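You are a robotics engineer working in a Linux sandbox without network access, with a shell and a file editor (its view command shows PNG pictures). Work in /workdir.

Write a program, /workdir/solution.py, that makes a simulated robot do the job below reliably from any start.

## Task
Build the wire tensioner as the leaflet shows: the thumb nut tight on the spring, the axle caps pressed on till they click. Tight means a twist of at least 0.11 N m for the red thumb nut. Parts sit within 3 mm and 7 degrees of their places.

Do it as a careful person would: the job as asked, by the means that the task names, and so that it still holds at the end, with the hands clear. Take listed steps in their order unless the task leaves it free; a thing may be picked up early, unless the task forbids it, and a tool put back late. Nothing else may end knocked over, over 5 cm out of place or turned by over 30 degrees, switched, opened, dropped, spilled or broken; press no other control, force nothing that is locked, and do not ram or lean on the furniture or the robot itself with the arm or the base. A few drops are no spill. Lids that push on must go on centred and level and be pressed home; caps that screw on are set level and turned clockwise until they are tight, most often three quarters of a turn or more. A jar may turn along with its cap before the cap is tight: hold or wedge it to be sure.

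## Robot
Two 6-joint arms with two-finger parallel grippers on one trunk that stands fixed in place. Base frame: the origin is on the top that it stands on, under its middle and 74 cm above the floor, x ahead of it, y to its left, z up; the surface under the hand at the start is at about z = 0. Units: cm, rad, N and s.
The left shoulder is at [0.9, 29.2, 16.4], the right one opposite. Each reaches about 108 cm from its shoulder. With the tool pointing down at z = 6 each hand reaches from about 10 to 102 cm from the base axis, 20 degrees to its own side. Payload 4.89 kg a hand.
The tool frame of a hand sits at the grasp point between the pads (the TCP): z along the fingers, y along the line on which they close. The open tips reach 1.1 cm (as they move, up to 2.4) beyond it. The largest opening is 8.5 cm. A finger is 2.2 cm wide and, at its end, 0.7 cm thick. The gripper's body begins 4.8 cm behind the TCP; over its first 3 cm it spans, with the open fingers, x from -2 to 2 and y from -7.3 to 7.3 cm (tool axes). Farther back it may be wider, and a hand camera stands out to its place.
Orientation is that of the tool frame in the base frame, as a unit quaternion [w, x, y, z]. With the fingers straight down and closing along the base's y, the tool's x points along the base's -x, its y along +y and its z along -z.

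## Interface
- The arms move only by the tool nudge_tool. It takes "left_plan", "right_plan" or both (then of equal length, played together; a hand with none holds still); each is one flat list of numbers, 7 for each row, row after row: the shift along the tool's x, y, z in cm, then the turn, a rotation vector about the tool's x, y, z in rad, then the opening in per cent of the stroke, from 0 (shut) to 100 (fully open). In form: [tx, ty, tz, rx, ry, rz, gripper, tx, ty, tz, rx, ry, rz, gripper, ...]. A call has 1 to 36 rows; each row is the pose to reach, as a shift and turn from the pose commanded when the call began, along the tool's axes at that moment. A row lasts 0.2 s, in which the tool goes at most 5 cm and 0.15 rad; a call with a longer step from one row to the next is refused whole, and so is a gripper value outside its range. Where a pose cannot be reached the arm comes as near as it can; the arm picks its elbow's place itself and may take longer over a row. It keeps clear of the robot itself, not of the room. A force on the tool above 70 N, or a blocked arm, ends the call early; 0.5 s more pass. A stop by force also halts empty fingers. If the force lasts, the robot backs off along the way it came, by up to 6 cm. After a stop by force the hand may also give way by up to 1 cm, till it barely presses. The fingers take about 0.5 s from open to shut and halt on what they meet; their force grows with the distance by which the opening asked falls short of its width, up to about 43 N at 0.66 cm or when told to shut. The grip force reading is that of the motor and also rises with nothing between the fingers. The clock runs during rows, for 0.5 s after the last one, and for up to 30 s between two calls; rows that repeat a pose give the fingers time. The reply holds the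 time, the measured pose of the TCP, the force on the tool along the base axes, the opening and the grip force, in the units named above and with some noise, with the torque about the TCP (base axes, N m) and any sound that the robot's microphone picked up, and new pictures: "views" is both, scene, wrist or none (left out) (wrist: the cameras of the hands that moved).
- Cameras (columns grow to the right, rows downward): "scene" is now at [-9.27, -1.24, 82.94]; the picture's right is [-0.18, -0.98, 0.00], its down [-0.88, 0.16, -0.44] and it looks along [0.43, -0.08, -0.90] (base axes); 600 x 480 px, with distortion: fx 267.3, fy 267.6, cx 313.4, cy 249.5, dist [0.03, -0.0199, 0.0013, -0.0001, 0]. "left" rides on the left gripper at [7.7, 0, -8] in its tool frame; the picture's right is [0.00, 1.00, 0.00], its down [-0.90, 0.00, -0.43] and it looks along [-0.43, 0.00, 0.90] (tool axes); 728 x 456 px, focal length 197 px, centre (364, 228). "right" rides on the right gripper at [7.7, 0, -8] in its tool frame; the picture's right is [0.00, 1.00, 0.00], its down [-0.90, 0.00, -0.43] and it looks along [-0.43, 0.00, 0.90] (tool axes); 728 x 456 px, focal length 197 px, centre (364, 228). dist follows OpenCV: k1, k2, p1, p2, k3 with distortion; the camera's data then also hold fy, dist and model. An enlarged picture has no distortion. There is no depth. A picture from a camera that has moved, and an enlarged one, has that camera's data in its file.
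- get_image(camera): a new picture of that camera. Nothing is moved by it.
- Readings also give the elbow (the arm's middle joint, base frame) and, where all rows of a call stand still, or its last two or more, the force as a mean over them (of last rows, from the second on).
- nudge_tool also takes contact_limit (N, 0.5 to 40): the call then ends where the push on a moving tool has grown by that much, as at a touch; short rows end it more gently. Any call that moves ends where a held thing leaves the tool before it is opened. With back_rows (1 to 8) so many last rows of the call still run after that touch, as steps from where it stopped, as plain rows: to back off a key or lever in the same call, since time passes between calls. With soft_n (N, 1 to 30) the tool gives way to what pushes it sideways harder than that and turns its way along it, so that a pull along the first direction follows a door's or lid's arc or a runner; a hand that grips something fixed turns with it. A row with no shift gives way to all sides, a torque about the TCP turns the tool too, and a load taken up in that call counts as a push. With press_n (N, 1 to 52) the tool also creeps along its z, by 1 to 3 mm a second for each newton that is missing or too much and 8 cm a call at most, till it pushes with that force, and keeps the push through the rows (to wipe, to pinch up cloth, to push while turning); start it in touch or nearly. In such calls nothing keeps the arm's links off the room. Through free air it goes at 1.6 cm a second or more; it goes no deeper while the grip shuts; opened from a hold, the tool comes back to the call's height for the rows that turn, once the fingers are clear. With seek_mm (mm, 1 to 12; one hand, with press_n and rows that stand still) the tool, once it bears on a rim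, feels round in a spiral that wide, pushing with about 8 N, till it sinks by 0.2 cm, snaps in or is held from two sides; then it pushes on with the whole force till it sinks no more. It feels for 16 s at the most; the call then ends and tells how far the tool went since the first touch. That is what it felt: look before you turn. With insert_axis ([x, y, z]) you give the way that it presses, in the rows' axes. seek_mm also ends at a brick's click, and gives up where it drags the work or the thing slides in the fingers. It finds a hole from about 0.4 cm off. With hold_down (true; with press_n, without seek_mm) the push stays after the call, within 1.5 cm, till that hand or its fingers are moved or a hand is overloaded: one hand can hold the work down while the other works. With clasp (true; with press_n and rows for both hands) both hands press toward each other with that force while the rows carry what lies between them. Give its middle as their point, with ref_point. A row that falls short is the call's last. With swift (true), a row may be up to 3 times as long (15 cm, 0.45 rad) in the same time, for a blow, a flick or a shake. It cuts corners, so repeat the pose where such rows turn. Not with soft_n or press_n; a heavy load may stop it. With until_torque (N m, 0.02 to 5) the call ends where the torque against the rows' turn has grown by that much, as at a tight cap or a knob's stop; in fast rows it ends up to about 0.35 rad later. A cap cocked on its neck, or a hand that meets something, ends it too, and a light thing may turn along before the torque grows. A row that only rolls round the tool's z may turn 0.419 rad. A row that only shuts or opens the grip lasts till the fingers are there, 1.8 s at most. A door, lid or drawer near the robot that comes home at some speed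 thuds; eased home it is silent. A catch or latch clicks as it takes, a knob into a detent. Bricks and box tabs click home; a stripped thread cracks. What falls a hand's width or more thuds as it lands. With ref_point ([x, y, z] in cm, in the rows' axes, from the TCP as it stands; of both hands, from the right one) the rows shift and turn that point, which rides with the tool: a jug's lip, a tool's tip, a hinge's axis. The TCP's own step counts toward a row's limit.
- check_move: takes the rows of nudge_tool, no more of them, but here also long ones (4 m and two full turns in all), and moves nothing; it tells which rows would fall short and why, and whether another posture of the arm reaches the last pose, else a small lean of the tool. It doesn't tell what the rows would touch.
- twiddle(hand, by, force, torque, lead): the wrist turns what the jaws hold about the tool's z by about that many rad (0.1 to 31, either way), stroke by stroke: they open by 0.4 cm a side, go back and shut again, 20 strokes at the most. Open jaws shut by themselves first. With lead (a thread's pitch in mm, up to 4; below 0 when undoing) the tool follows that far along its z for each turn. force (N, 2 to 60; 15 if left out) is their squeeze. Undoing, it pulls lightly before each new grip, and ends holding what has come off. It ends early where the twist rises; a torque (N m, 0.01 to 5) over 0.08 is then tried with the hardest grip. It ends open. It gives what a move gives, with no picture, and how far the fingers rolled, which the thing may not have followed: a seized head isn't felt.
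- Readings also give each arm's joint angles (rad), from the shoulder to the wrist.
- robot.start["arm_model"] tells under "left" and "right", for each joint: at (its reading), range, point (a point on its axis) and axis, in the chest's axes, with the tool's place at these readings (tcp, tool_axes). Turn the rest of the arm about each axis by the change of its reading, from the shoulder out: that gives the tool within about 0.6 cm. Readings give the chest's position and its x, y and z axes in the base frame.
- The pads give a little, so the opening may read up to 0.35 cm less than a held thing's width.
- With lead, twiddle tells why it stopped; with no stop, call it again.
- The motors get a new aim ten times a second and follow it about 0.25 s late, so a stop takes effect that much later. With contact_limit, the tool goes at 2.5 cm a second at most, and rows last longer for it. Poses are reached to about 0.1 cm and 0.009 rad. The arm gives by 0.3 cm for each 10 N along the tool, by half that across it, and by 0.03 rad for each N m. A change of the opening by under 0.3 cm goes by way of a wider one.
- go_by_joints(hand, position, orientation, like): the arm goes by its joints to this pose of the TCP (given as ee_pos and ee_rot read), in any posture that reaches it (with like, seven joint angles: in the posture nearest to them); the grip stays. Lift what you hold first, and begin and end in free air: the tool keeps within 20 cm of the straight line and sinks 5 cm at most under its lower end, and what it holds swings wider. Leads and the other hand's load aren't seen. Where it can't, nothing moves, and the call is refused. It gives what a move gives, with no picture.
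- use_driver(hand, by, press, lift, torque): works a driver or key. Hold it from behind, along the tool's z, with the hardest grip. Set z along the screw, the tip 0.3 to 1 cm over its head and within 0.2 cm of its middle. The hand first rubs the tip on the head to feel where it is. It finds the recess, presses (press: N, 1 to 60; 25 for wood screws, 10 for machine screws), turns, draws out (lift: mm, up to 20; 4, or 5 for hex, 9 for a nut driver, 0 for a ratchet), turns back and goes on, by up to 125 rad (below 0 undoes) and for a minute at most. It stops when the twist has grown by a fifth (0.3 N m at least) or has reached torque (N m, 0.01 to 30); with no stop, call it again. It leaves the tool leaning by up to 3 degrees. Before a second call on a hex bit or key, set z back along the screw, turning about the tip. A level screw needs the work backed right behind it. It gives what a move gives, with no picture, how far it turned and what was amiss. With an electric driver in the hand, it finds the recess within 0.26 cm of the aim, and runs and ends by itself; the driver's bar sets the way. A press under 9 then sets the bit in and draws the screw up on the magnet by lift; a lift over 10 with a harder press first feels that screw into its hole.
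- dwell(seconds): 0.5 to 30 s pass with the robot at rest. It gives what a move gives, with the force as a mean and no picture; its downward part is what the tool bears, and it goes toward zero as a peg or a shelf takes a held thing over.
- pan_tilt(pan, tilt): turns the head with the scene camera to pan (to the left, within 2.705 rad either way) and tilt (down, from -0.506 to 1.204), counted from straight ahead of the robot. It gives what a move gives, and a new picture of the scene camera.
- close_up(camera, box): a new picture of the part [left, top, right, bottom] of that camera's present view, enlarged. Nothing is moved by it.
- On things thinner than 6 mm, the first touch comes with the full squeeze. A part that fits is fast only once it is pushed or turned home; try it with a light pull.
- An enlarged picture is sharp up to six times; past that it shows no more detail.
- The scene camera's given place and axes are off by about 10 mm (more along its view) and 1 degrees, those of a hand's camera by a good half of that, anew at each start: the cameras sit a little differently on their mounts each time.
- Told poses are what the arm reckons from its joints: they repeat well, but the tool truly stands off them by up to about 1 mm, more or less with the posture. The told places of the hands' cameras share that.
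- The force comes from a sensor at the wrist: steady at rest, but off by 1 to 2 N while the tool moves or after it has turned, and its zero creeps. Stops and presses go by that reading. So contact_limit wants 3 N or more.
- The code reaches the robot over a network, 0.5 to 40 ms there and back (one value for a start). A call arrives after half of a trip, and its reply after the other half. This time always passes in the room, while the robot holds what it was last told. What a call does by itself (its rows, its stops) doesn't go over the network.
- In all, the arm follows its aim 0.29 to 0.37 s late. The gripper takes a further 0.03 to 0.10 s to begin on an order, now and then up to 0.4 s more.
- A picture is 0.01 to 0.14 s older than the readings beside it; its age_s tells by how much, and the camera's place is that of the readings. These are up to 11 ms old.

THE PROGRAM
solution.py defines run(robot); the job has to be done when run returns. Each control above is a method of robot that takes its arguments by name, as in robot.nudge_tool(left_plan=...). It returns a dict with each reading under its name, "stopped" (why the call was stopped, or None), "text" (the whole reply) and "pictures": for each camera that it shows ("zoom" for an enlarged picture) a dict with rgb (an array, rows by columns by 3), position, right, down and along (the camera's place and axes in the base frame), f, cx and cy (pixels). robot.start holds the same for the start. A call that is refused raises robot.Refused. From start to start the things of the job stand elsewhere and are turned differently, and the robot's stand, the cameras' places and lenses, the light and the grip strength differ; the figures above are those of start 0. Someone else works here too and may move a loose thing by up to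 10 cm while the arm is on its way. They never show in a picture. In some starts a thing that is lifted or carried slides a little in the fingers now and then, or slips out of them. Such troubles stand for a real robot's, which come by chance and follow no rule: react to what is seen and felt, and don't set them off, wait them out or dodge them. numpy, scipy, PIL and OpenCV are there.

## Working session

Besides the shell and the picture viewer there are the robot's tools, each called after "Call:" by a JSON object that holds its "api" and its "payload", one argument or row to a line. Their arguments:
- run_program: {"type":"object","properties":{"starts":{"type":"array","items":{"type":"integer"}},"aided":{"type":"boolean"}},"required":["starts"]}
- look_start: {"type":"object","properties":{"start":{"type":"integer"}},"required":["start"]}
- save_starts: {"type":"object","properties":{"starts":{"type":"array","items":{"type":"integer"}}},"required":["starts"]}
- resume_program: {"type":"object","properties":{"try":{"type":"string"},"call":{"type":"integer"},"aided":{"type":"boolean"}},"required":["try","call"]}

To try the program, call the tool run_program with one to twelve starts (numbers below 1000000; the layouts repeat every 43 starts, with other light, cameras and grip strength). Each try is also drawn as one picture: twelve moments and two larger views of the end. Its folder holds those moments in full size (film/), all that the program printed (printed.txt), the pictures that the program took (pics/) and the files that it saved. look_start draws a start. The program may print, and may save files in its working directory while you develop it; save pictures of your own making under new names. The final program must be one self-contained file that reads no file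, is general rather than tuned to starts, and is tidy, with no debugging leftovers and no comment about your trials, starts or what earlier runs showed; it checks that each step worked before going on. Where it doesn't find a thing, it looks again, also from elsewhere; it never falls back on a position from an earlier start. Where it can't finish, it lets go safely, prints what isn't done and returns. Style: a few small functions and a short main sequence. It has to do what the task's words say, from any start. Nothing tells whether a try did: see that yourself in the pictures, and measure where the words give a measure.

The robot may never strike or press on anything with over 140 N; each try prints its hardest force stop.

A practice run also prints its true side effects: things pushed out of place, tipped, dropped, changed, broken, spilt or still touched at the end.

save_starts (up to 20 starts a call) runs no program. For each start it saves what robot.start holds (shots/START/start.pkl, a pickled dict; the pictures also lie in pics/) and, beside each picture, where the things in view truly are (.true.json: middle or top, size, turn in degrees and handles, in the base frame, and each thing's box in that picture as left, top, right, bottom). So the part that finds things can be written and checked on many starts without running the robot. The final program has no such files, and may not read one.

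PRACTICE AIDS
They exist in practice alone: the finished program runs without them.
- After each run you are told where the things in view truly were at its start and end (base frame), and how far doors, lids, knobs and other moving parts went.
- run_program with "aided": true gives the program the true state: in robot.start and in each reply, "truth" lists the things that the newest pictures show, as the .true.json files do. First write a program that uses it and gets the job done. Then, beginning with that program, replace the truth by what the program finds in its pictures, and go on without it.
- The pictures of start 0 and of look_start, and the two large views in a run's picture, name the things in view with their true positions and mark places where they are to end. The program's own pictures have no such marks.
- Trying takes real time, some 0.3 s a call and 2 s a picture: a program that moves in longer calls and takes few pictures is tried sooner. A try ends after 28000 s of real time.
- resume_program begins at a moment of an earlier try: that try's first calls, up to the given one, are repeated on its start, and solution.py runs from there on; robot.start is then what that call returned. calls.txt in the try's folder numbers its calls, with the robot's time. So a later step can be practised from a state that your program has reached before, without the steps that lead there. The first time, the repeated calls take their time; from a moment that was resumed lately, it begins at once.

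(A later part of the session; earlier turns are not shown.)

```bash
cd /workdir && cat src/f_planning.py
```

```text
# ---------------------------------------------------------------- planning moves and grasps

TABLE = box(400, 400, -10, 0)
WALLS = [box(400, 20, 0, 150, (0, y)) for y in (69.5, -76)]  # y counts from the table's middle
SPARE_GAP, HOVER, MOST_LEAN = 1.0, 4.0, 1.1
Plan = namedtuple("Plan", "cost hold width")


class Bench:
    """The two arms, and what is known of the things on the table."""

    def __init__(self, robot):
        self.arms = [Arm(robot, name) for name in SIDES]
        self.arm = None
        self.walls, self.furniture, self.loose, self.done = [], [], [], []
        self.retrying = False
        self.last_seen = None  # where the part now wanted last was
        self.tried = Counter()  # how often each way of fetching it has been tried

    @property
    def other_arm(self):
        return self.arms[self.arm is self.arms[0]]

    @property
    def fixtures(self):
        return ([] if self.arm.plate is None else [Thing(PLATE, self.arm.plate)]) + self.furniture

    @property
    def fitted(self):
        return [Thing(step.kind, step.pose(self.arm.plate, step.seat)) for step in self.done]

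    @property
    def wanted(self):
        return [kind for kind in KINDS if any(step.kind is kind for step in STEPS[len(self.done):])]

    def obstacles(self, but=None):
        things = [*self.fixtures, *self.fitted, *self.loose]
        return [TABLE, *MAST, *FAR_CORNERS, *self.walls, *solids_of(thing for thing in things if thing is not but)]


def gap_to(solids, balls):
    """The least gap between each set of balls and the solids."""
    points = balls[..., :3].reshape(-1, 3)
    middle, reach = (points.max(0) + points.min(0)) / 2, norm(np.ptp(points, axis=0)) / 2 + balls[..., 3].max() + 2
    near = [solid for solid in solids if solid.distance(middle) < reach]
    return (distance(near, balls[..., :3]) - balls[..., 3]).min(-1)


def margins(arm, T, gap, solids, held=None):
    """For each limit that the arm must keep, by how much it keeps it at each tool pose."""
    posture, parked = Posture(arm.side, T), Posture(-arm.side, polar_pose(-arm.side, *PARKED)[None])
    tips = finger_balls(gap)
    if held is not None:
        tips = np.concatenate([tips, np.pad(apply(held.T, held.shape.corners), ((0, 0), (0, 1)))])
    hand, upper = in_base(T, hand_balls(gap)), posture.upper_balls()
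    moving = np.concatenate([hand, posture.lower_balls()], 1)
    open_hand = in_base(T, np.concatenate([finger_balls(FULL_GAP), hand_balls(FULL_GAP)]))
    return np.array([gap_to(solids, in_base(T, tips)) - 0.1, gap_to(solids, moving) - 0.3, gap_to(solids, upper) - 1,
                     gap_to(GUARDS, np.concatenate([open_hand, moving], 1)), ball_gaps(hand, upper) - 1,
                     ball_gaps(moving, np.concatenate([parked.upper_balls(), parked.lower_balls()], 1)) - 1,
                     posture.leeway])


def room(arm, T, gap, solids, held=None):
    """How much more room the arm has at each tool pose than it needs."""
    return margins(arm, T, gap, solids, held).min(0)


def awkwardness(arm, T, spare):
    """A cost for tool poses that lean, have little room, or are far round from the present one."""
    roll = Posture(arm.side, T).roll
    swing = np.abs(roll - Posture(arm.side, arm.tool[None]).roll)
    return tilt_of(T @ DOWN) + 0.5 * np.maximum(1 - spare, 0) + 0.05 * swing + np.maximum(np.abs(roll) - 2.4, 0)


def routes(start, goal):
    """Lists of way points from start to goal, the shortest first."""
    options = [[goal]]
    for height in (0, 9, 13.5, 19, 27, 36):
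        up, over = raised(start, height), raised(goal, height)
        level = max(up[2, 3], over[2, 3])
        options += [[up, over, goal], [raised(up, level), raised(over, level), goal]]
        for x, y in grid((17, 26, 35), np.linspace(start[1, 3], goal[1, 3], 3) * 0.8):
            between = [pose([x, y, level], yaw_of(T @ DOWN) * Z) @ DOWN for T in (up, over)]
            options += [[up, *some, over, goal] for some in (between[:1], between[1:], between)]
    return sorted(options, key=lambda way: norm(np.diff(place_of(np.array([start, *way])), axis=0), axis=1).sum())


def joined(side, start, way, step):
    ends = [start, *way]
    return np.concatenate([line(side, a, b, step) for a, b in zip(ends, way) if b is way[-1] or not np.allclose(a, b)])


def way_out(T, margins_at):
    """Way points from a pose, step by step, toward where the arm has more room."""
    way = [T]
    for _ in range(6):
        options = pose(2.5 * unit(grid(*[[-1, 0, 1]] * 3))) @ way[-1]
        way.append(options[np.exp(-margins_at(options) / 1.5).sum(0).argmin()])
    return way


def clear_routes(bench, goal):
    """The clear routes to the goal, roomy ones first, each with the length of step that suits it."""
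    arm, tight = bench.arm, []
    margins_at = partial(margins, arm, gap=max(arm.opening, arm.read("finger_gap")), solids=bench.obstacles(),
                         held=arm.held)
    at_start, at_goal = np.minimum(margins_at(np.array([arm.tool, goal])), 0).T
    if at_goal.min() < -0.05:
        return
    out, back = way_out(arm.tool, margins_at), way_out(goal, margins_at)
    for way in routes(arm.tool, goal) + [out + way + back[::-1] for way in routes(out[-1], back[-1])]:
        path = joined(arm.side, arm.tool, way, 1.5)
        from_start, to_goal = (norm(place_of(path - end), axis=1) for end in (arm.tool, goal))
        need = np.minimum(at_start[:, None] + 0.15 * from_start, 0.15 * to_goal)
        spare = margins_at(path) + 0.05
        if (spare >= np.minimum(need, 1)).all():
            yield way, 2.5 if arm.held else 4.0
        elif (spare >= np.minimum(need, 0)).all():
            tight.append((way, 2.0))
    yield from tight


def travel(bench, goal, then=()):
    """Takes the hand to the goal by a clear way, if there is one from which it can also reach the further poses."""
    arm = bench.arm
    arm.missed.append(goal)
    for way, step in itertools.islice(clear_routes(bench, goal), 3):
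        if arm.can_follow([*joined(arm.side, arm.tool, way, 1.5), *then]):
            arm.follow(joined(arm.side, arm.tool, way, step))
            arm.missed.pop()
            return True
    return False


def rise(bench, height):
    """Lifts the hand straight up toward that height, as far as the arm has room."""
    arm = bench.arm
    path = np.array([arm.tool, *line(arm.side, arm.tool, raised(arm.tool, height), 1.0)])
    spare = margins(arm, path, arm.read("finger_gap"), bench.obstacles())
    free = (spare > np.minimum(spare[:, :1], 0) - 0.3).all(0)
    arm.follow(path[1:np.append(free, False).argmin()])


def go_to_one(bench, poses, costs):
    """Takes the hand to the cheapest of the poses that it can get to."""
    arm = bench.arm
    spare = room(arm, poses, arm.opening, bench.obstacles(), arm.held)
    costs = costs + awkwardness(arm, poses, spare)
    choice = (poses[n] for n in np.argsort(costs) if spare[n] > 0.3 and not arm.has_missed(poses[n]))
    if not any(travel(bench, T) for T in itertools.islice(choice, 8)):
        raise NoWay(f"the {arm.name} arm finds no way")


def holds(kind):
    """For each width across which a part can be held: tool poses in the part's frame, and their costs."""
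    across = 0.4 if kind is GUIDE else 0.8 * kind.radius
    ways = [(*kind.band, about(Z, circle(24 if kind.is_round else 2)), 0),
            (kind.height, -across, across, about(X, np.array([-1, 1]) * np.pi / 2), 3)]
    if kind is GUIDE:
        ways.append((1.1, 0.2, 1.3, about(Z, np.array([-1, 1]) * np.pi / 2), 1))
    if kind is DISC:
        ways.append((2 * kind.radius, -0.7, -0.35, about(Z, circle(24)), 3))
    for width, low, high, frames, extra in ways:
        pitch, aside, depth = grid(circle(24), np.linspace(-1.05, 1.05, 7), np.arange(-0.6, 1.1, 0.1)).T
        along = np.linspace(low - high, high - low, 21) / 2
        inside = depth[:, None] + np.outer(np.cos(pitch), along)
        on_pad = (inside > 0.05) & (np.abs(aside[:, None] + np.outer(np.sin(pitch), along)) < FINGER_HALF_WIDTH - 0.1)
        contact = on_pad.mean(1) * (high - low)
        cost = extra + 3 * np.maximum(1 - contact / min(high - low, 1.3), 0) + np.abs(aside)
        good = (contact > 0.3) & ((inside.min(1) < 0.05) | (depth < 0.45))
        tools = DOWN @ about(Y, pitch) @ pose(np.outer(-aside, X) + np.outer(depth - tip_reach(width), Z))
        yield width, products(pose((low + high) / 2 * Z), frames, tools[good]), np.tile(cost[good], len(frames))


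def placings(bench, arm, targets, hold, width, but=None):
    """Those poses for a held part at which the hand has room, with their costs, the best first."""
    tools = targets @ hold
    level = (tilt_of(tools @ DOWN) < MOST_LEAN) & (np.abs(tools[:, 2, 1]) < 0.4)
    if not level.any():
        return []
    targets, tools, solids = targets[level], tools[level], bench.obstacles(but)
    spare = np.min([room(arm, pose(up * Z) @ tools, gap, solids)
                    for up, gap in ((0, width), (0, width + SPARE_GAP), (7, width + SPARE_GAP))], 0)
    wide = gap_to(solids, in_base(pose(0.3 * Z) @ tools, finger_balls(width + 2 * SPARE_GAP) * [1.5, 1, 1, 1]))
    costs = awkwardness(arm, tools, np.minimum(wide, 1)) + tilt_of(tools @ DOWN)
    return [(costs[n], targets[n]) for n in np.argsort(costs) if spare[n] >= 0]


def grasps(part, targets, solids):
    """The holds for which the fingers have room round the part, and which could set it like the targets."""
    ups = np.unique(targets[:, 2, :3].round(3), axis=0)
    for width, poses, costs in holds(part.shape):
        tools = part.T @ poses
        lean, later_lean = tilt_of(tools @ DOWN), np.arccos(np.clip(-poses[:, :3, 2] @ ups.T, -1, 1)).min(1)
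        good = (np.maximum(lean, later_lean) < MOST_LEAN) & (np.abs(tools[:, 2, 1]) < 0.55)
        if good.any():
            poses, tools, costs = poses[good], tools[good], (costs + lean + 2 * later_lean)[good]
            clear = np.minimum(gap_to(solids, in_base(tools, finger_balls(width))),
                               gap_to(solids + part.solids, in_base(tools, finger_balls(width + SPARE_GAP))))
            wide = gap_to(solids, in_base(tools, finger_balls(width + 2 * SPARE_GAP) * [1.3, 1, 1, 1]))
            costs = costs + 1.5 * (wide < 0.1) + 0.5 * (clear < 0.17)
            yield from (Plan(costs[n], poses[n], width) for n in np.flatnonzero(clear > 0.11))


def plans(bench, arm, part, targets):
    """Grasps of the part from which the arm can take it to one of the targets, roughly the best first."""
    solids, placeable = bench.obstacles(part), {}
    options = sorted(grasps(part, targets, solids), key=lambda plan: plan.cost)
    for first in range(0, len(options), 200):
        batch = options[first:first + 200]
        tools, gap = part.T @ np.array([plan.hold for plan in batch]), max(plan.width for plan in batch) + SPARE_GAP
        low, middle, high = (room(arm, pose(up * Z) @ tools, gap, solids) for up in (0.3, 2, HOVER))
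        costs = [plan.cost for plan in batch] + awkwardness(arm, tools, middle)
        for n in np.argsort(costs):
            if min(low[n], high[n]) < 0 or arm.has_missed(pose(HOVER * Z) @ tools[n]):
                continue
            _, hold, width = batch[n]
            seat_in_hand = (width, *inv(hold)[:3, 2:].round(2).ravel())
            if seat_in_hand not in placeable:
                placeable[seat_in_hand] = bool(placings(bench, arm, targets, hold, width, part))
            if placeable[seat_in_hand]:
                yield Plan(costs[n], hold, width)


def free_places(bench, arm, but=None):
    """A few level places, well clear of other things and handy for the arm."""
    places, patch = grid(np.arange(14, 41, 2), np.arange(-30, 31, 2), [0]), grid(*[np.arange(-5, 6)] * 2, [0])
    places[:, 2] = ground(bench.fixtures, places)
    points, spread = places[:, None] + patch, norm(patch, axis=1)
    uneven = ground(bench.fixtures, points.reshape(-1, 3)).reshape(len(places), -1) != places[:, 2:]
    blocked = uneven | (distance(bench.obstacles(but), points + 0.5 * Z) < 0.45)
    clear = np.where(blocked, spread, 6).min(1)
    costs = 0.04 * np.abs(arm.range_to(places) - 52) + 0.02 * norm(places - place_of(arm.tool), axis=1) - clear
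    costs += 9 * (places[:, 2] > 1) + 0.4 * np.maximum(16 - distance(bench.obstacles(but), places + 20 * Z), 0)
    chosen = []
    for place in places[np.argsort(costs)]:
        if len(chosen) < 3 and all(norm(place - other) > 9 for other in chosen):
            chosen.append(place)
    return np.array(chosen)


def resting_poses(bench, arm, kind, attitude, but=None):
    """Poses in which a part can be set down at a free place; a lying one points where the hand has room to lean."""
    headings = [0] if kind.is_round and not tilt_of(attitude) else grid([-1, 1], [1.2, 1.57, 1.94]).prod(1)
    spots = products(pose(free_places(bench, arm, but) + (rest_height(kind, attitude) + 0.05) * Z), about(Z, headings))
    if abs(attitude[2, 2]) < 0.5:
        leans = [spots @ about(Y, 0.9) @ DOWN @ pose(-3 * Z, roll * Z) for roll in (0, np.pi)]
        spare = np.max([room(arm, tools, kind.band[0] + SPARE_GAP, bench.obstacles(but)) for tools in leans], 0)
        spots = spots[spare >= min(spare.max(), 0.1)]
    return products(spots, attitude, kind.symmetries)
```

```bash
cd /workdir && cat src/g_job.py
```

```text
# ---------------------------------------------------------------- the steps of the leaflet

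class Step(namedtuple("Step", "kind at mouth seat")):
    """A part, the post that it goes on, and the heights of its foot at the post's mouth and on its seat."""

    @property
    def entered(self):
        """With its foot below this height the part is on the post."""
        return self.mouth - (0.42 if self.kind is NUT else 0.5)

    def pose(self, plate, foot):
        return plate @ pose([*self.at, foot + self.kind.height / 2])

    def targets(self, plate):
        """The poses in which the hand may let go of the part."""
        foot = self.entered - 0.1 if self.kind in (NUT, CAP) else self.seat + 0.2
        return self.pose(plate, foot) @ self.kind.symmetries


STEPS = [Step(GUIDE, SOCKET, SOCKET_TOP, PLATE_TOP),
         Step(FELT, STUD, STUD_TOP, SEAT_TOP),
         Step(FELT, STUD, STUD_TOP, SEAT_TOP + 0.9),
         Step(DISC, STUD, STUD_TOP, SEAT_TOP + 1.8),
         Step(SPRING, STUD, STUD_TOP, SEAT_TOP + 3.0),
         Step(NUT, STUD, STUD_TOP, SEAT_TOP + 4.8),
         Step(LARGE_PULLEY, MIDDLE_AXLE, AXLE_TOP, COLLAR_TOP),
         Step(SMALL_PULLEY, CORNER_AXLE, AXLE_TOP, COLLAR_TOP),
         Step(CAP, MIDDLE_AXLE, AXLE_TOP, COLLAR_TOP + 1.3),
         Step(CAP, CORNER_AXLE, AXLE_TOP, COLLAR_TOP + 1.3)]
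NUT_TORQUES = (0.18, 0.18, 0.18, 0.18, 0.15, 0.13)  # the later ones are for a grip that slips
NUT_LEAD, CAP_FORCE, PLAY = 1.0, 20, 0.3
ATTEMPTS = 7


# ---------------------------------------------------------------- looking round

def use(bench, arm):
    """Makes that arm the working one and parks the other."""
    if bench.arm is not arm:
        if bench.arm:
            travel(bench, polar_pose(bench.arm.side, *READY))
        for each in bench.arms:
            each.park()
        bench.arm = arm
        arm.unpark()


def find_plate(arm):
    """The plate's rough pose, from high above it."""
    arm.table = table_colour(arm.view())
    views = [arm.view([25, 0, 0], 24)]
    poses = search(PLATE, pose([24, 0, 0]), views, 17, circle(36), 0.35, keep=8)
    poses = [fit(PLATE, T, views, 0.6, (2, 2, 2, 0, 0, 0.2)) for T in poses]
    return max(poses, key=lambda T: match(PLATE, T, views, 0.08)[0])


def fit_mount(arm, views):
    """Fits the plate's pose and the camera's mount together to views from several sides."""
    shifts, places = grid(*[np.linspace(-4, 4, 21)] * 2, np.linspace(-3, 3, 7)), []
    for view in views:
        T = pose(shifts[match(PLATE, arm.plate, [view], 0.3, shifts).argmax()]) @ arm.plate
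        places.append(place_of(fit(PLATE, T, [view], 0.8, (1, 1, 1, 0, 0, 0.05))))
    equations = np.vstack([np.hstack([np.eye(3, 2), -view.told[:3, :3]]) for view in views])
    x, y, *offset = np.linalg.lstsq(equations, np.ravel(places), rcond=None)[0]

    def model(numbers):
        plate = pose([x + numbers[0], y + numbers[1], 0], (yaw_of(arm.plate) + numbers[2]) * Z)
        return plate, pose(offset + numbers[3:6], numbers[6:])

    spread = [1, 1, 0.1, 1, 1, 1, 0.02, 0.02, 0.02]
    arm.plate, arm.mount = refine(PLATE, views, model, spread, np.geomspace(1.2, 0.05, 14))


def tip_error(arm):
    """How far along the tool's x the camera shows the finger tips off their place."""
    arm.grip(2.0)
    view, errors = arm.view(apply(arm.tool, 2 * Z), 3), np.linspace(-0.3, 0.3, 31)
    edge = grid([TIP_EDGE], [-1.5, -1.4, -1.3, -1.2, 1.2, 1.3, 1.4, 1.5], [tip_reach(2.0)])
    pixels = view.project(apply(view.tool, edge + errors[:, None, None] * X))
    arm.grip(FULL_GAP)
    return errors[view.slope(pixels, Y[:2], 1.0).mean(1).argmax()]


def calibrate(bench, rough):
    """Finds the plate's pose and the camera's mount from six sides; tells whether they fit."""
    arm, middle, views = bench.arm, place_of(rough) * [1, 1, 0] + 1.5 * Z, []
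    arm.plate, arm.mount = pose(middle * [1, 1, 0], yaw_of(rough) * Z), np.eye(4)
    bench.walls = [wall.moved(pose(middle * Y)) for wall in WALLS]
    for yaw, pitch, back in ((1.5, 0, 2), (0, 0.45, -2), (0, 0, 2), (0, -0.3, 3), (-1.6, 0, 2), (-3, 0, 2)):
        if travel(bench, pose(middle, arm.side * yaw * Z) @ DOWN @ about(Y, pitch) @ pose([-back, 0, -12.5])):
            views.append(arm.view(middle, 9.5))
    if len(views) < 4:
        return False
    fit_mount(arm, views)
    arm.near_error = tip_error(arm)
    return min(match(PLATE, arm.plate, [view], 0.03)[0] for view in views) > 0.3


def find_furniture(bench):
    """Finds the boards and the leaflet round the plate."""
    arm = bench.arm
    go_to_one(bench, products(pose(grid([27, 31], [-6, 0, 6], [32, 36])), DOWN), 0)
    views = [arm.view()]
    found = [find_fixture(shape, arm.plate @ pose(place), views, 12)
             for shape, place in ((BRAKE_BOARD, -21.5 * X), (PULLEY_BOARD, 21.5 * X), (LEAFLET, 25 * Y))]
    bench.furniture = [thing for thing in found if thing.score > 0.25 or thing.shape is LEAFLET]


def track_plate(bench):
    """Finds the plate anew from where the hand is, since it may have been shifted."""
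    arm, others = bench.arm, solids_of(bench.fitted + bench.arm.load)
    views = [arm.view(place_of(arm.plate) + 2 * Z, 9)]
    T = fit(PLATE, arm.plate, views, 0.4, (0.3, 0.3, 0, 0, 0, 0.03), others=others)
    lost = match(PLATE, T, views, 0.04, others=others)[0] < 0.25
    if lost:
        arm.straight(raised(arm.tool, 26))
        T = find_fixture(PLATE, arm.plate, [arm.view(place_of(arm.plate), 20)], 12).T
    if lost or norm(place_of(T - arm.plate)) > 0.3:
        bench.other_arm.plate = T
    arm.plate = T
    if lost:
        raise Trouble("the plate is not where it was")


def renew(bench, looks, half):
    """Renews what is known of the parts round places, from pairs of a place and a view of it."""
    views = [view for _, view in looks]
    bench.furniture = [thing if thing.shape is LEAFLET else
                       Thing(thing.shape, fit(thing.shape, thing.T, views, 0.3, (0.2, 0.2, 0, 0, 0, 0.02)))
                       for thing in bench.furniture]
    charts = [Chart(view, place, half, bench.fixtures, bench.fitted) for place, view in looks]
    unseen = [thing for thing in bench.loose
              if not any((np.abs(thing.place - place)[:2] < np.subtract(half, 3)).all() for place, _ in looks)]
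    found = find_parts(charts, bench.wanted, bench.fixtures)
    bench.loose = distinct([right_way_up(thing, views, bench.loose) for thing in found] + unseen)


def survey(bench, side, shift=0.0):
    """Looks over the left or the right half of the table."""
    looks = []
    for x, station in ((44, 40), (23, 26), (2, 15)):
        offsets = grid([0, 5, 10], side * np.array([0, -7, -14, -21]), [0, 5])
        poses = pose(offsets + [station, side * (24 + shift), 30]) @ about(Z, shift / 20) @ DOWN
        go_to_one(bench, poses, norm(offsets, axis=1))
        looks += [(place, bench.arm.view(place, 13)) for place in grid([x], side * np.array([13.5, 40.5]), [0])]
    renew(bench, looks, (13, 17))


def look_at(bench, place, heights, radius, apart_from=()):
    """A view of a place from above, with the camera well away from where it was for the other views."""
    arm = bench.arm
    leans = pose(turn=grid([0, -0.5, 0.5], [0, 0.3, -0.3, 0.6, 0.9], [0]))
    poses = products(pose(place), about(Z, circle(16)), DOWN, leans, pose(grid([-2], [0], np.negative(heights))))
    eyes = place_of(poses @ CAMERA)
    costs = 0.1 * norm(place_of(poses) - place, axis=1)
    costs += 5 * hidden(eyes, place + Z, solids_of(bench.fixtures + bench.fitted) + MAST + BASES)
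    for view in apart_from:
        costs += 0.5 * np.maximum(11 - norm((eyes - place_of(view.camera))[:, :2], axis=1), 0)
    arm.opening = FULL_GAP
    go_to_one(bench, poses, costs)
    return arm.view(place, radius)


def look_closely(bench, place):
    """Renews what is known of the parts round a place from two near views, and returns these."""
    try:
        views = [look_at(bench, place, [7, 10, 14], 7.5)]
    except NoWay:
        use(bench, bench.other_arm)
        views = [look_at(bench, place, [7, 10, 14, 20], 7.5)]
    views.append(look_at(bench, place, [7, 10, 14, 20], 7.5, views))
    renew(bench, [(place, view) for view in views], (8, 8))
    return views


def use_handy_arm(bench, place):
    """Changes arms if the place is too near to the working arm's base or too far from it."""
    mine, other = (abs(arm.range_to(place) - 55) for arm in (bench.arm, bench.other_arm))
    if mine > max(28, other):
        use(bench, bench.other_arm)


def searches(bench):
    """Looks round where the wanted part last was, at doubtful finds, and over the table from ever new places."""
    if bench.last_seen is not None:
        yield renew(bench, [(bench.last_seen, look_at(bench, bench.last_seen, [20, 25], 16))], (17, 17))
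    for shift in (-6, 6, 0, -12):
        for side in (-bench.arm.side, bench.arm.side):
            yield survey(bench, side, shift)
        for doubtful in [thing for thing in bench.loose if thing.score < SURE][:3]:
            use_handy_arm(bench, doubtful.place)
            yield look_closely(bench, doubtful.place)
        use(bench, bench.other_arm)
        find_furniture(bench)


def inspect(bench, kind):
    """A part of that kind as seen closely from two sides, and the views."""
    misled = []
    for _ in itertools.chain([None], searches(bench)):
        while guesses := [thing for thing in bench.loose if thing.shape is kind
                          and all(norm(thing.place - place) > 1.5 for place in misled)]:
            bench.last_seen = place = best_first(guesses)[0].place
            if not bench.tried:
                use_handy_arm(bench, place)
            views = look_closely(bench, place)
            for part in bench.loose:
                if part.shape is kind and norm(part.place - place) < 4 and part.score > 0.22:
                    bench.loose = [thing for thing in bench.loose
                                   if thing.shape is not kind or thing.score >= min(part.score, SURE)]
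                    return part, views
            misled.append(place)
    raise Trouble(f"no {kind.name} is to be seen")


def foot_height(bench, step):
    """The height at which a view from where the hand is clearly shows the step's part on its post, or None."""
    arm, kind = bench.arm, step.kind
    track_plate(bench)
    T, blocks = step.pose(arm.plate, step.seat), solids_of([*bench.fixtures, *bench.fitted])
    views = [arm.view(place_of(T) + Z, 4)]
    lifts = np.arange(-0.2, step.mouth - step.seat + 0.2, 0.05)
    scores = match(kind, T, views, 0.06, np.outer(lifts, Z), blocks)
    return step.seat + lifts[scores.argmax()] if scores.max() > SURE else None


# ---------------------------------------------------------------- handling the parts

def check_held(arm):
    if abs(arm.read("finger_gap") - arm.span) > 0.4:
        raise Trouble(f"the {arm.held.shape.name} is not held as it should be")


def measure_held(arm):
    """Finds anew how the part sits between the fingers; returns how far it has slid."""
    kind, before = arm.held.shape, arm.held.T
    check_held(arm)
    view = arm.view(arm.load[0].place, 3.6)
    view.told = pose(-arm.near_error * view.tool[:3, 0]) @ view.told
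    shifts, tried = grid(np.linspace(-1.2, 1.2, 17), [0], np.linspace(-0.6, 0.6, 5)), []
    for turn in (0, -0.25, 0.25):
        T = view.tool @ pose(place_of(before), turn * Y) @ pose(-place_of(before)) @ before
        scores = match(kind, T, [view], 0.1, shifts @ view.tool[:3, :3].T) - 0.1 * norm(shifts, axis=1)
        tried.append(pose(view.tool[:3, :3] @ shifts[scores.argmax()]) @ T)
    poses = [fit(kind, T, [view], 0.3, (0.3, 0.03, 0.1, 0, 0.05, 0), view.tool) for T in [view.tool @ before, *tried]]
    scores = [match(kind, T, [view], 0.04)[0] for T in poses]
    best = 0 if scores[0] > 0.75 * arm.held.score else np.argmax(np.multiply(scores, [1.3, 1.2, 1, 1]))
    arm.held = Thing(kind, inv(view.tool) @ poses[best], scores[best])
    return norm(apply(arm.held.T, kind.corners) - apply(before, kind.corners), axis=1).max()


def close_on(arm, kind, T, width):
    """Shuts the fingers on a part at that pose."""
    arm.grip(0)
    if abs(arm.read("finger_gap") - width) > 0.4:
        arm.grip(width + SPARE_GAP)
        raise Trouble(f"the fingers did not shut on the {kind.name} as they should")
    between = inv(arm.tool) @ T
    arm.held, arm.span = Thing(kind, pose(-between[1, 3] * Y) @ between, 0.55), width


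def pick_up(bench, part, views, targets):
    """Takes the part in a grasp that suits the targets."""
    arm, kind = bench.arm, part.shape
    for plan in itertools.islice(plans(bench, arm, part, targets), 10):
        arm.opening = plan.width + SPARE_GAP
        if travel(bench, pose(HOVER * Z) @ part.T @ plan.hold, then=[part.T @ plan.hold]):
            break
    else:
        raise NoWay(f"there is no way to the {kind.name}")
    blocks, view = solids_of(bench.fixtures), arm.view(part.place, 3.2)
    T = fit(kind, part.T, [*views, view], 0.15, (0.1, 0.1, 0.02, 0.01, 0.01, 0.02), others=blocks)
    if match(kind, T, [view], 0.05, others=blocks)[0] < 0.5 * match(kind, T, views, 0.05, others=blocks)[0]:
        raise Trouble(f"the {kind.name} has been moved")
    arm.straight(pose(2.5 * Z) @ T @ plan.hold)
    if arm.feel_to(T @ plan.hold) > 0.3:
        raise Trouble(f"the fingers met something beside the {kind.name}")
    if arm.reply["stopped"]:
        arm.straight(pose(0.15 * Z) @ arm.tool)
    close_on(arm, kind, T, plan.width)
    bench.loose.remove(part)
    arm.straight(pose(HOVER * Z) @ arm.tool, 1.0)
    measure_held(arm)


def carry_over(bench, targets, above):
    """Carries the held part to so far above the best of the targets, and returns that target."""
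    arm = bench.arm
    for _ in range(3):
        hold = inv(arm.held.T)
        for _, target in placings(bench, arm, targets, hold, arm.span)[:8]:
            if travel(bench, pose(above * Z) @ target @ hold, then=[target @ hold]):
                break
        else:
            break
        if measure_held(arm) < 0.35:
            return target
    raise NoWay(f"there is no way to carry the {arm.held.shape.name}")


def let_go(arm, height):
    """Opens the fingers and lifts their tips to that height."""
    arm.grip(max(arm.read("finger_gap"), 1.0) + SPARE_GAP)
    arm.held = None
    arm.straight(raised(arm.tool, height + tip_reach(arm.opening)), 1.5)


def set_down(bench, targets):
    """Sets the held part down at one of the targets."""
    arm = bench.arm
    target = carry_over(bench, targets, 3)
    arm.feel_to(pose(-0.5 * Z) @ target @ inv(arm.held.T), 3)
    arm.straight(pose(0.1 * Z) @ arm.tool)
    bench.loose += arm.load
    bench.last_seen = place_of(target)
    let_go(arm, target[2, 3] + 5)


def best_way(bench, part, step):
    """The best way to take the part: its name, the arm, and poses to set the part down in first, if it must be."""
    best, tipped = (np.inf, None, None, None), about(Y, 1.22) if part.shape is DISC else LYING
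    stages = (0, None), (2, UPRIGHT), (8, tipped), (14, INVERTED)
    for (extra, attitude), arm in itertools.product(stages, (bench.arm, bench.other_arm)):
        way = arm.name, extra
        extra += 0.6 * (arm is not bench.arm) + 0.5 * bench.tried[way] ** 2
        if extra < best[0]:
            stage = None if attitude is None else resting_poses(bench, arm, part.shape, attitude, part)
            plan = next(plans(bench, arm, part, step.targets(arm.plate) if stage is None else stage), None)
            if plan and extra + plan.cost < best[0]:
                best = extra + plan.cost, way, arm, stage
    if best[1] is None:
        raise NoWay(f"there is no way to take the {part.shape.name}")
    return best[1:]


def fetch(bench, step):
    """Picks up the step's part in a grasp in which it can be put on, setting it down in between if need be."""
    for _ in range(7):
        part, views = inspect(bench, step.kind)
        way, arm, stage = best_way(bench, part, step)
        bench.tried[way] += 1 if arm is bench.arm else 0.5
        if arm is not bench.arm:
            use(bench, arm)
        elif stage is None:
            return pick_up(bench, part, views, step.targets(arm.plate))
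        else:
            pick_up(bench, part, views, stage)
            set_down(bench, stage)
    raise Trouble(f"the {step.kind.name} does not come into a fit grasp")


def foot_of(arm):
    return arm.load[0].place[2] - arm.held.shape.height / 2


def push_home(arm, step):
    """Pushes the held part down its post, a cap till it clicks, and lets go of it."""
    if step.kind is CAP:
        arm.press(CAP_FORCE)
    elif step.kind is not NUT and foot_of(arm) > step.seat + 0.2:
        arm.press(14)
    let_go(arm, step.mouth + 2.5)


def put_on(bench, step):
    """Lowers the held part on to its post, feeling for the hole if it does not slide on at once."""
    arm, kind = bench.arm, step.kind
    for _ in range(3):
        targets = step.targets(arm.plate)
        start = step.pose(arm.plate, step.mouth + 1.2)
        spin = inv(targets[0]) @ carry_over(bench, targets, start[2, 3] - targets[0, 2, 3])
        track_plate(bench)
        arm.straight(step.pose(arm.plate, step.mouth + 0.4) @ spin @ inv(arm.held.T))
        check_held(arm)
        arm.feel_to(step.pose(arm.plate, step.seat - 0.4) @ spin @ inv(arm.held.T))
        for options in ({}, {"seek_mm": 5}):
            check_held(arm)
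            if foot_of(arm) > step.entered:
                arm.press(8, **options)
        check_held(arm)
        if foot_of(arm) < step.entered:
            return
        arm.straight(pose(1.4 * Z) @ arm.tool)
    raise Trouble(f"the {kind.name} does not go on")


def over_post(bench, step):
    """Brings the open hand upright over the step's post; returns the height of the part there, or None."""
    arm, kind = bench.arm, step.kind
    arm.opening = gap = kind.band[0] + SPARE_GAP
    spins = about(Z, circle(16 if kind.is_round else 2))
    lowest, poses = (products(arm.plate @ pose([*step.at, tips + tip_reach(gap)]), spins, DOWN)
                     for tips in (step.seat + kind.height - 0.6, step.mouth + 3))
    swings = about(Z, np.array([-1.6, 0, 1.6] if kind is NUT else [0]))
    cramped = np.any([room(arm, lowest @ swing, gap, bench.obstacles()) < 0 for swing in swings], 0)
    go_to_one(bench, poses, 3.0 * cramped)
    return foot_height(bench, step)


def reach_round(arm, step, foot):
    """Lowers the open fingers round the step's part where it is on its post; returns the part's pose."""
    kind = step.kind
    T = step.pose(arm.plate, foot)
    tips = max(kind.height / 2 + kind.band[1] + 0.25, kind.height - 1.0)
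    place = apply(arm.plate, [*step.at, foot + tips + tip_reach(kind.band[0])])
    if arm.feel_to(pose(place, yaw_of(arm.tool @ DOWN) * Z) @ DOWN) > 0.4:
        raise Trouble(f"the fingers do not get round the {kind.name}")
    return T


def grip_on_post(bench, step):
    """Shuts the fingers on the step's part where it is on its post; tells whether it is there."""
    arm, foot = bench.arm, over_post(bench, step) or step.seat
    try:
        close_on(arm, step.kind, reach_round(arm, step, foot), step.kind.band[0])
    except Trouble:
        let_go(arm, step.mouth + 2.5)
    return arm.held is not None


def tighten(bench, step):
    """Turns the nut down the stud until it is tight; one that only spins is lifted off, to be turned over."""
    arm, foot = bench.arm, over_post(bench, step)
    for torque in NUT_TORQUES:
        if foot is None:
            break
        reach_round(arm, step, foot)
        stopped = arm.call("twiddle", hand=arm.name, by=25, force=15, torque=torque, lead=NUT_LEAD)
        foot = foot_height(bench, step)
        if stopped and "torque" in stopped and foot and foot < step.seat + PLAY:
            return let_go(arm, step.mouth + 2.5)
    if foot and foot < step.seat + PLAY:
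        close_on(arm, NUT, reach_round(arm, step, foot) @ INVERTED, NUT.band[0])
        if arm.feel_to(pose(2 * Z) @ arm.tool) > 0.5:
            let_go(arm, step.mouth + 2.5)
    raise Trouble("the thumb nut is not tight on the spring")


def make_fast(bench, step):
    """Sees to it, by touch if in doubt, that the part is down on its seat, and a cap clicked on."""
    for pushes in range(3):
        foot = foot_height(bench, step)
        seated = foot < step.seat + PLAY if foot else pushes > 0
        if seated and (step.kind is not CAP or pushes == 2 or any(arm.clicks for arm in bench.arms)):
            return
        if not grip_on_post(bench, step):
            break
        push_home(bench.arm, step)
    raise Trouble(f"the {step.kind.name} does not sit in its place")


def build(bench, step):
    """Fetches the step's part, unless an earlier attempt has left it on its post, puts it on and makes it fast."""
    if not (bench.retrying and grip_on_post(bench, step)):
        fetch(bench, step)
        put_on(bench, step)
    bench.last_seen = apply(bench.arm.plate, [*step.at, 0])
    push_home(bench.arm, step)
    (tighten if step.kind is NUT else make_fast)(bench, step)
    bench.done.append(step)
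    bench.loose = [thing for thing in bench.loose if thing.shape in bench.wanted or thing.score > SURE]
    bench.tried, bench.last_seen = Counter(), None
    for arm in bench.arms:
        arm.missed, arm.clicks = [], 0


def put_aside(bench):
    """Sets the held part down at a free place, or failing that where it is."""
    arm = bench.arm
    arm.span = arm.read("finger_gap")
    with suppress(Trouble):
        rise(bench, 14)
        for attitude in (UPRIGHT, INVERTED, LYING):
            targets = resting_poses(bench, arm, arm.held.shape, attitude)
            if placings(bench, arm, targets, inv(arm.held.T), arm.span):
                return set_down(bench, targets)
    if arm.held and arm.read("finger_gap") > 0.3:
        arm.feel_to(pose(-arm.tool[2, 3] * Z) @ arm.tool, 4)


def recover(bench):
    """Frees the hand and lifts it."""
    arm = bench.arm
    if arm.held and arm.read("finger_gap") > 0.3:
        with suppress(Trouble):
            put_aside(bench)
    if arm.held:
        bench.last_seen = arm.load[0].place * [1, 1, 0]
    let_go(arm, 0)
    rise(bench, 13)


def get_bearings(bench, arm):
    """Has the arm find the plate, measure its camera by it, and survey the half of the table across from it."""
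    use(bench, arm)
    for place in ([27, 0, 32], [33, 8, 34], [22, -8, 34]):
        arm.straight(raised(arm.tool, 30))
        arm.straight(pose(place) @ DOWN)
        if calibrate(bench, find_plate(arm)):
            find_furniture(bench)
            return survey(bench, -arm.side)
    raise Trouble("the plate is not to be found")


def persist(bench, job, argument):
    """Tries a job several times, freeing the hand after each setback; tells whether it got done."""
    for attempt in range(ATTEMPTS):
        bench.retrying = attempt > 0
        try:
            job(bench, argument)
            return True
        except Trouble as trouble:
            print("setback:", trouble)
        with suppress(Trouble):
            if bench.arm:
                recover(bench)
    return False


def run(robot):
    bench = Bench(robot)
    if all(persist(bench, get_bearings, arm) for arm in bench.arms):
        all(persist(bench, build, step) for step in STEPS)
        with suppress(Trouble):
            travel(bench, polar_pose(bench.arm.side, *READY))
    left = [step.kind.name for step in STEPS[len(bench.done):]]
    print("not done: " + ", ".join(left) if left else "the wire tensioner is built")
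```

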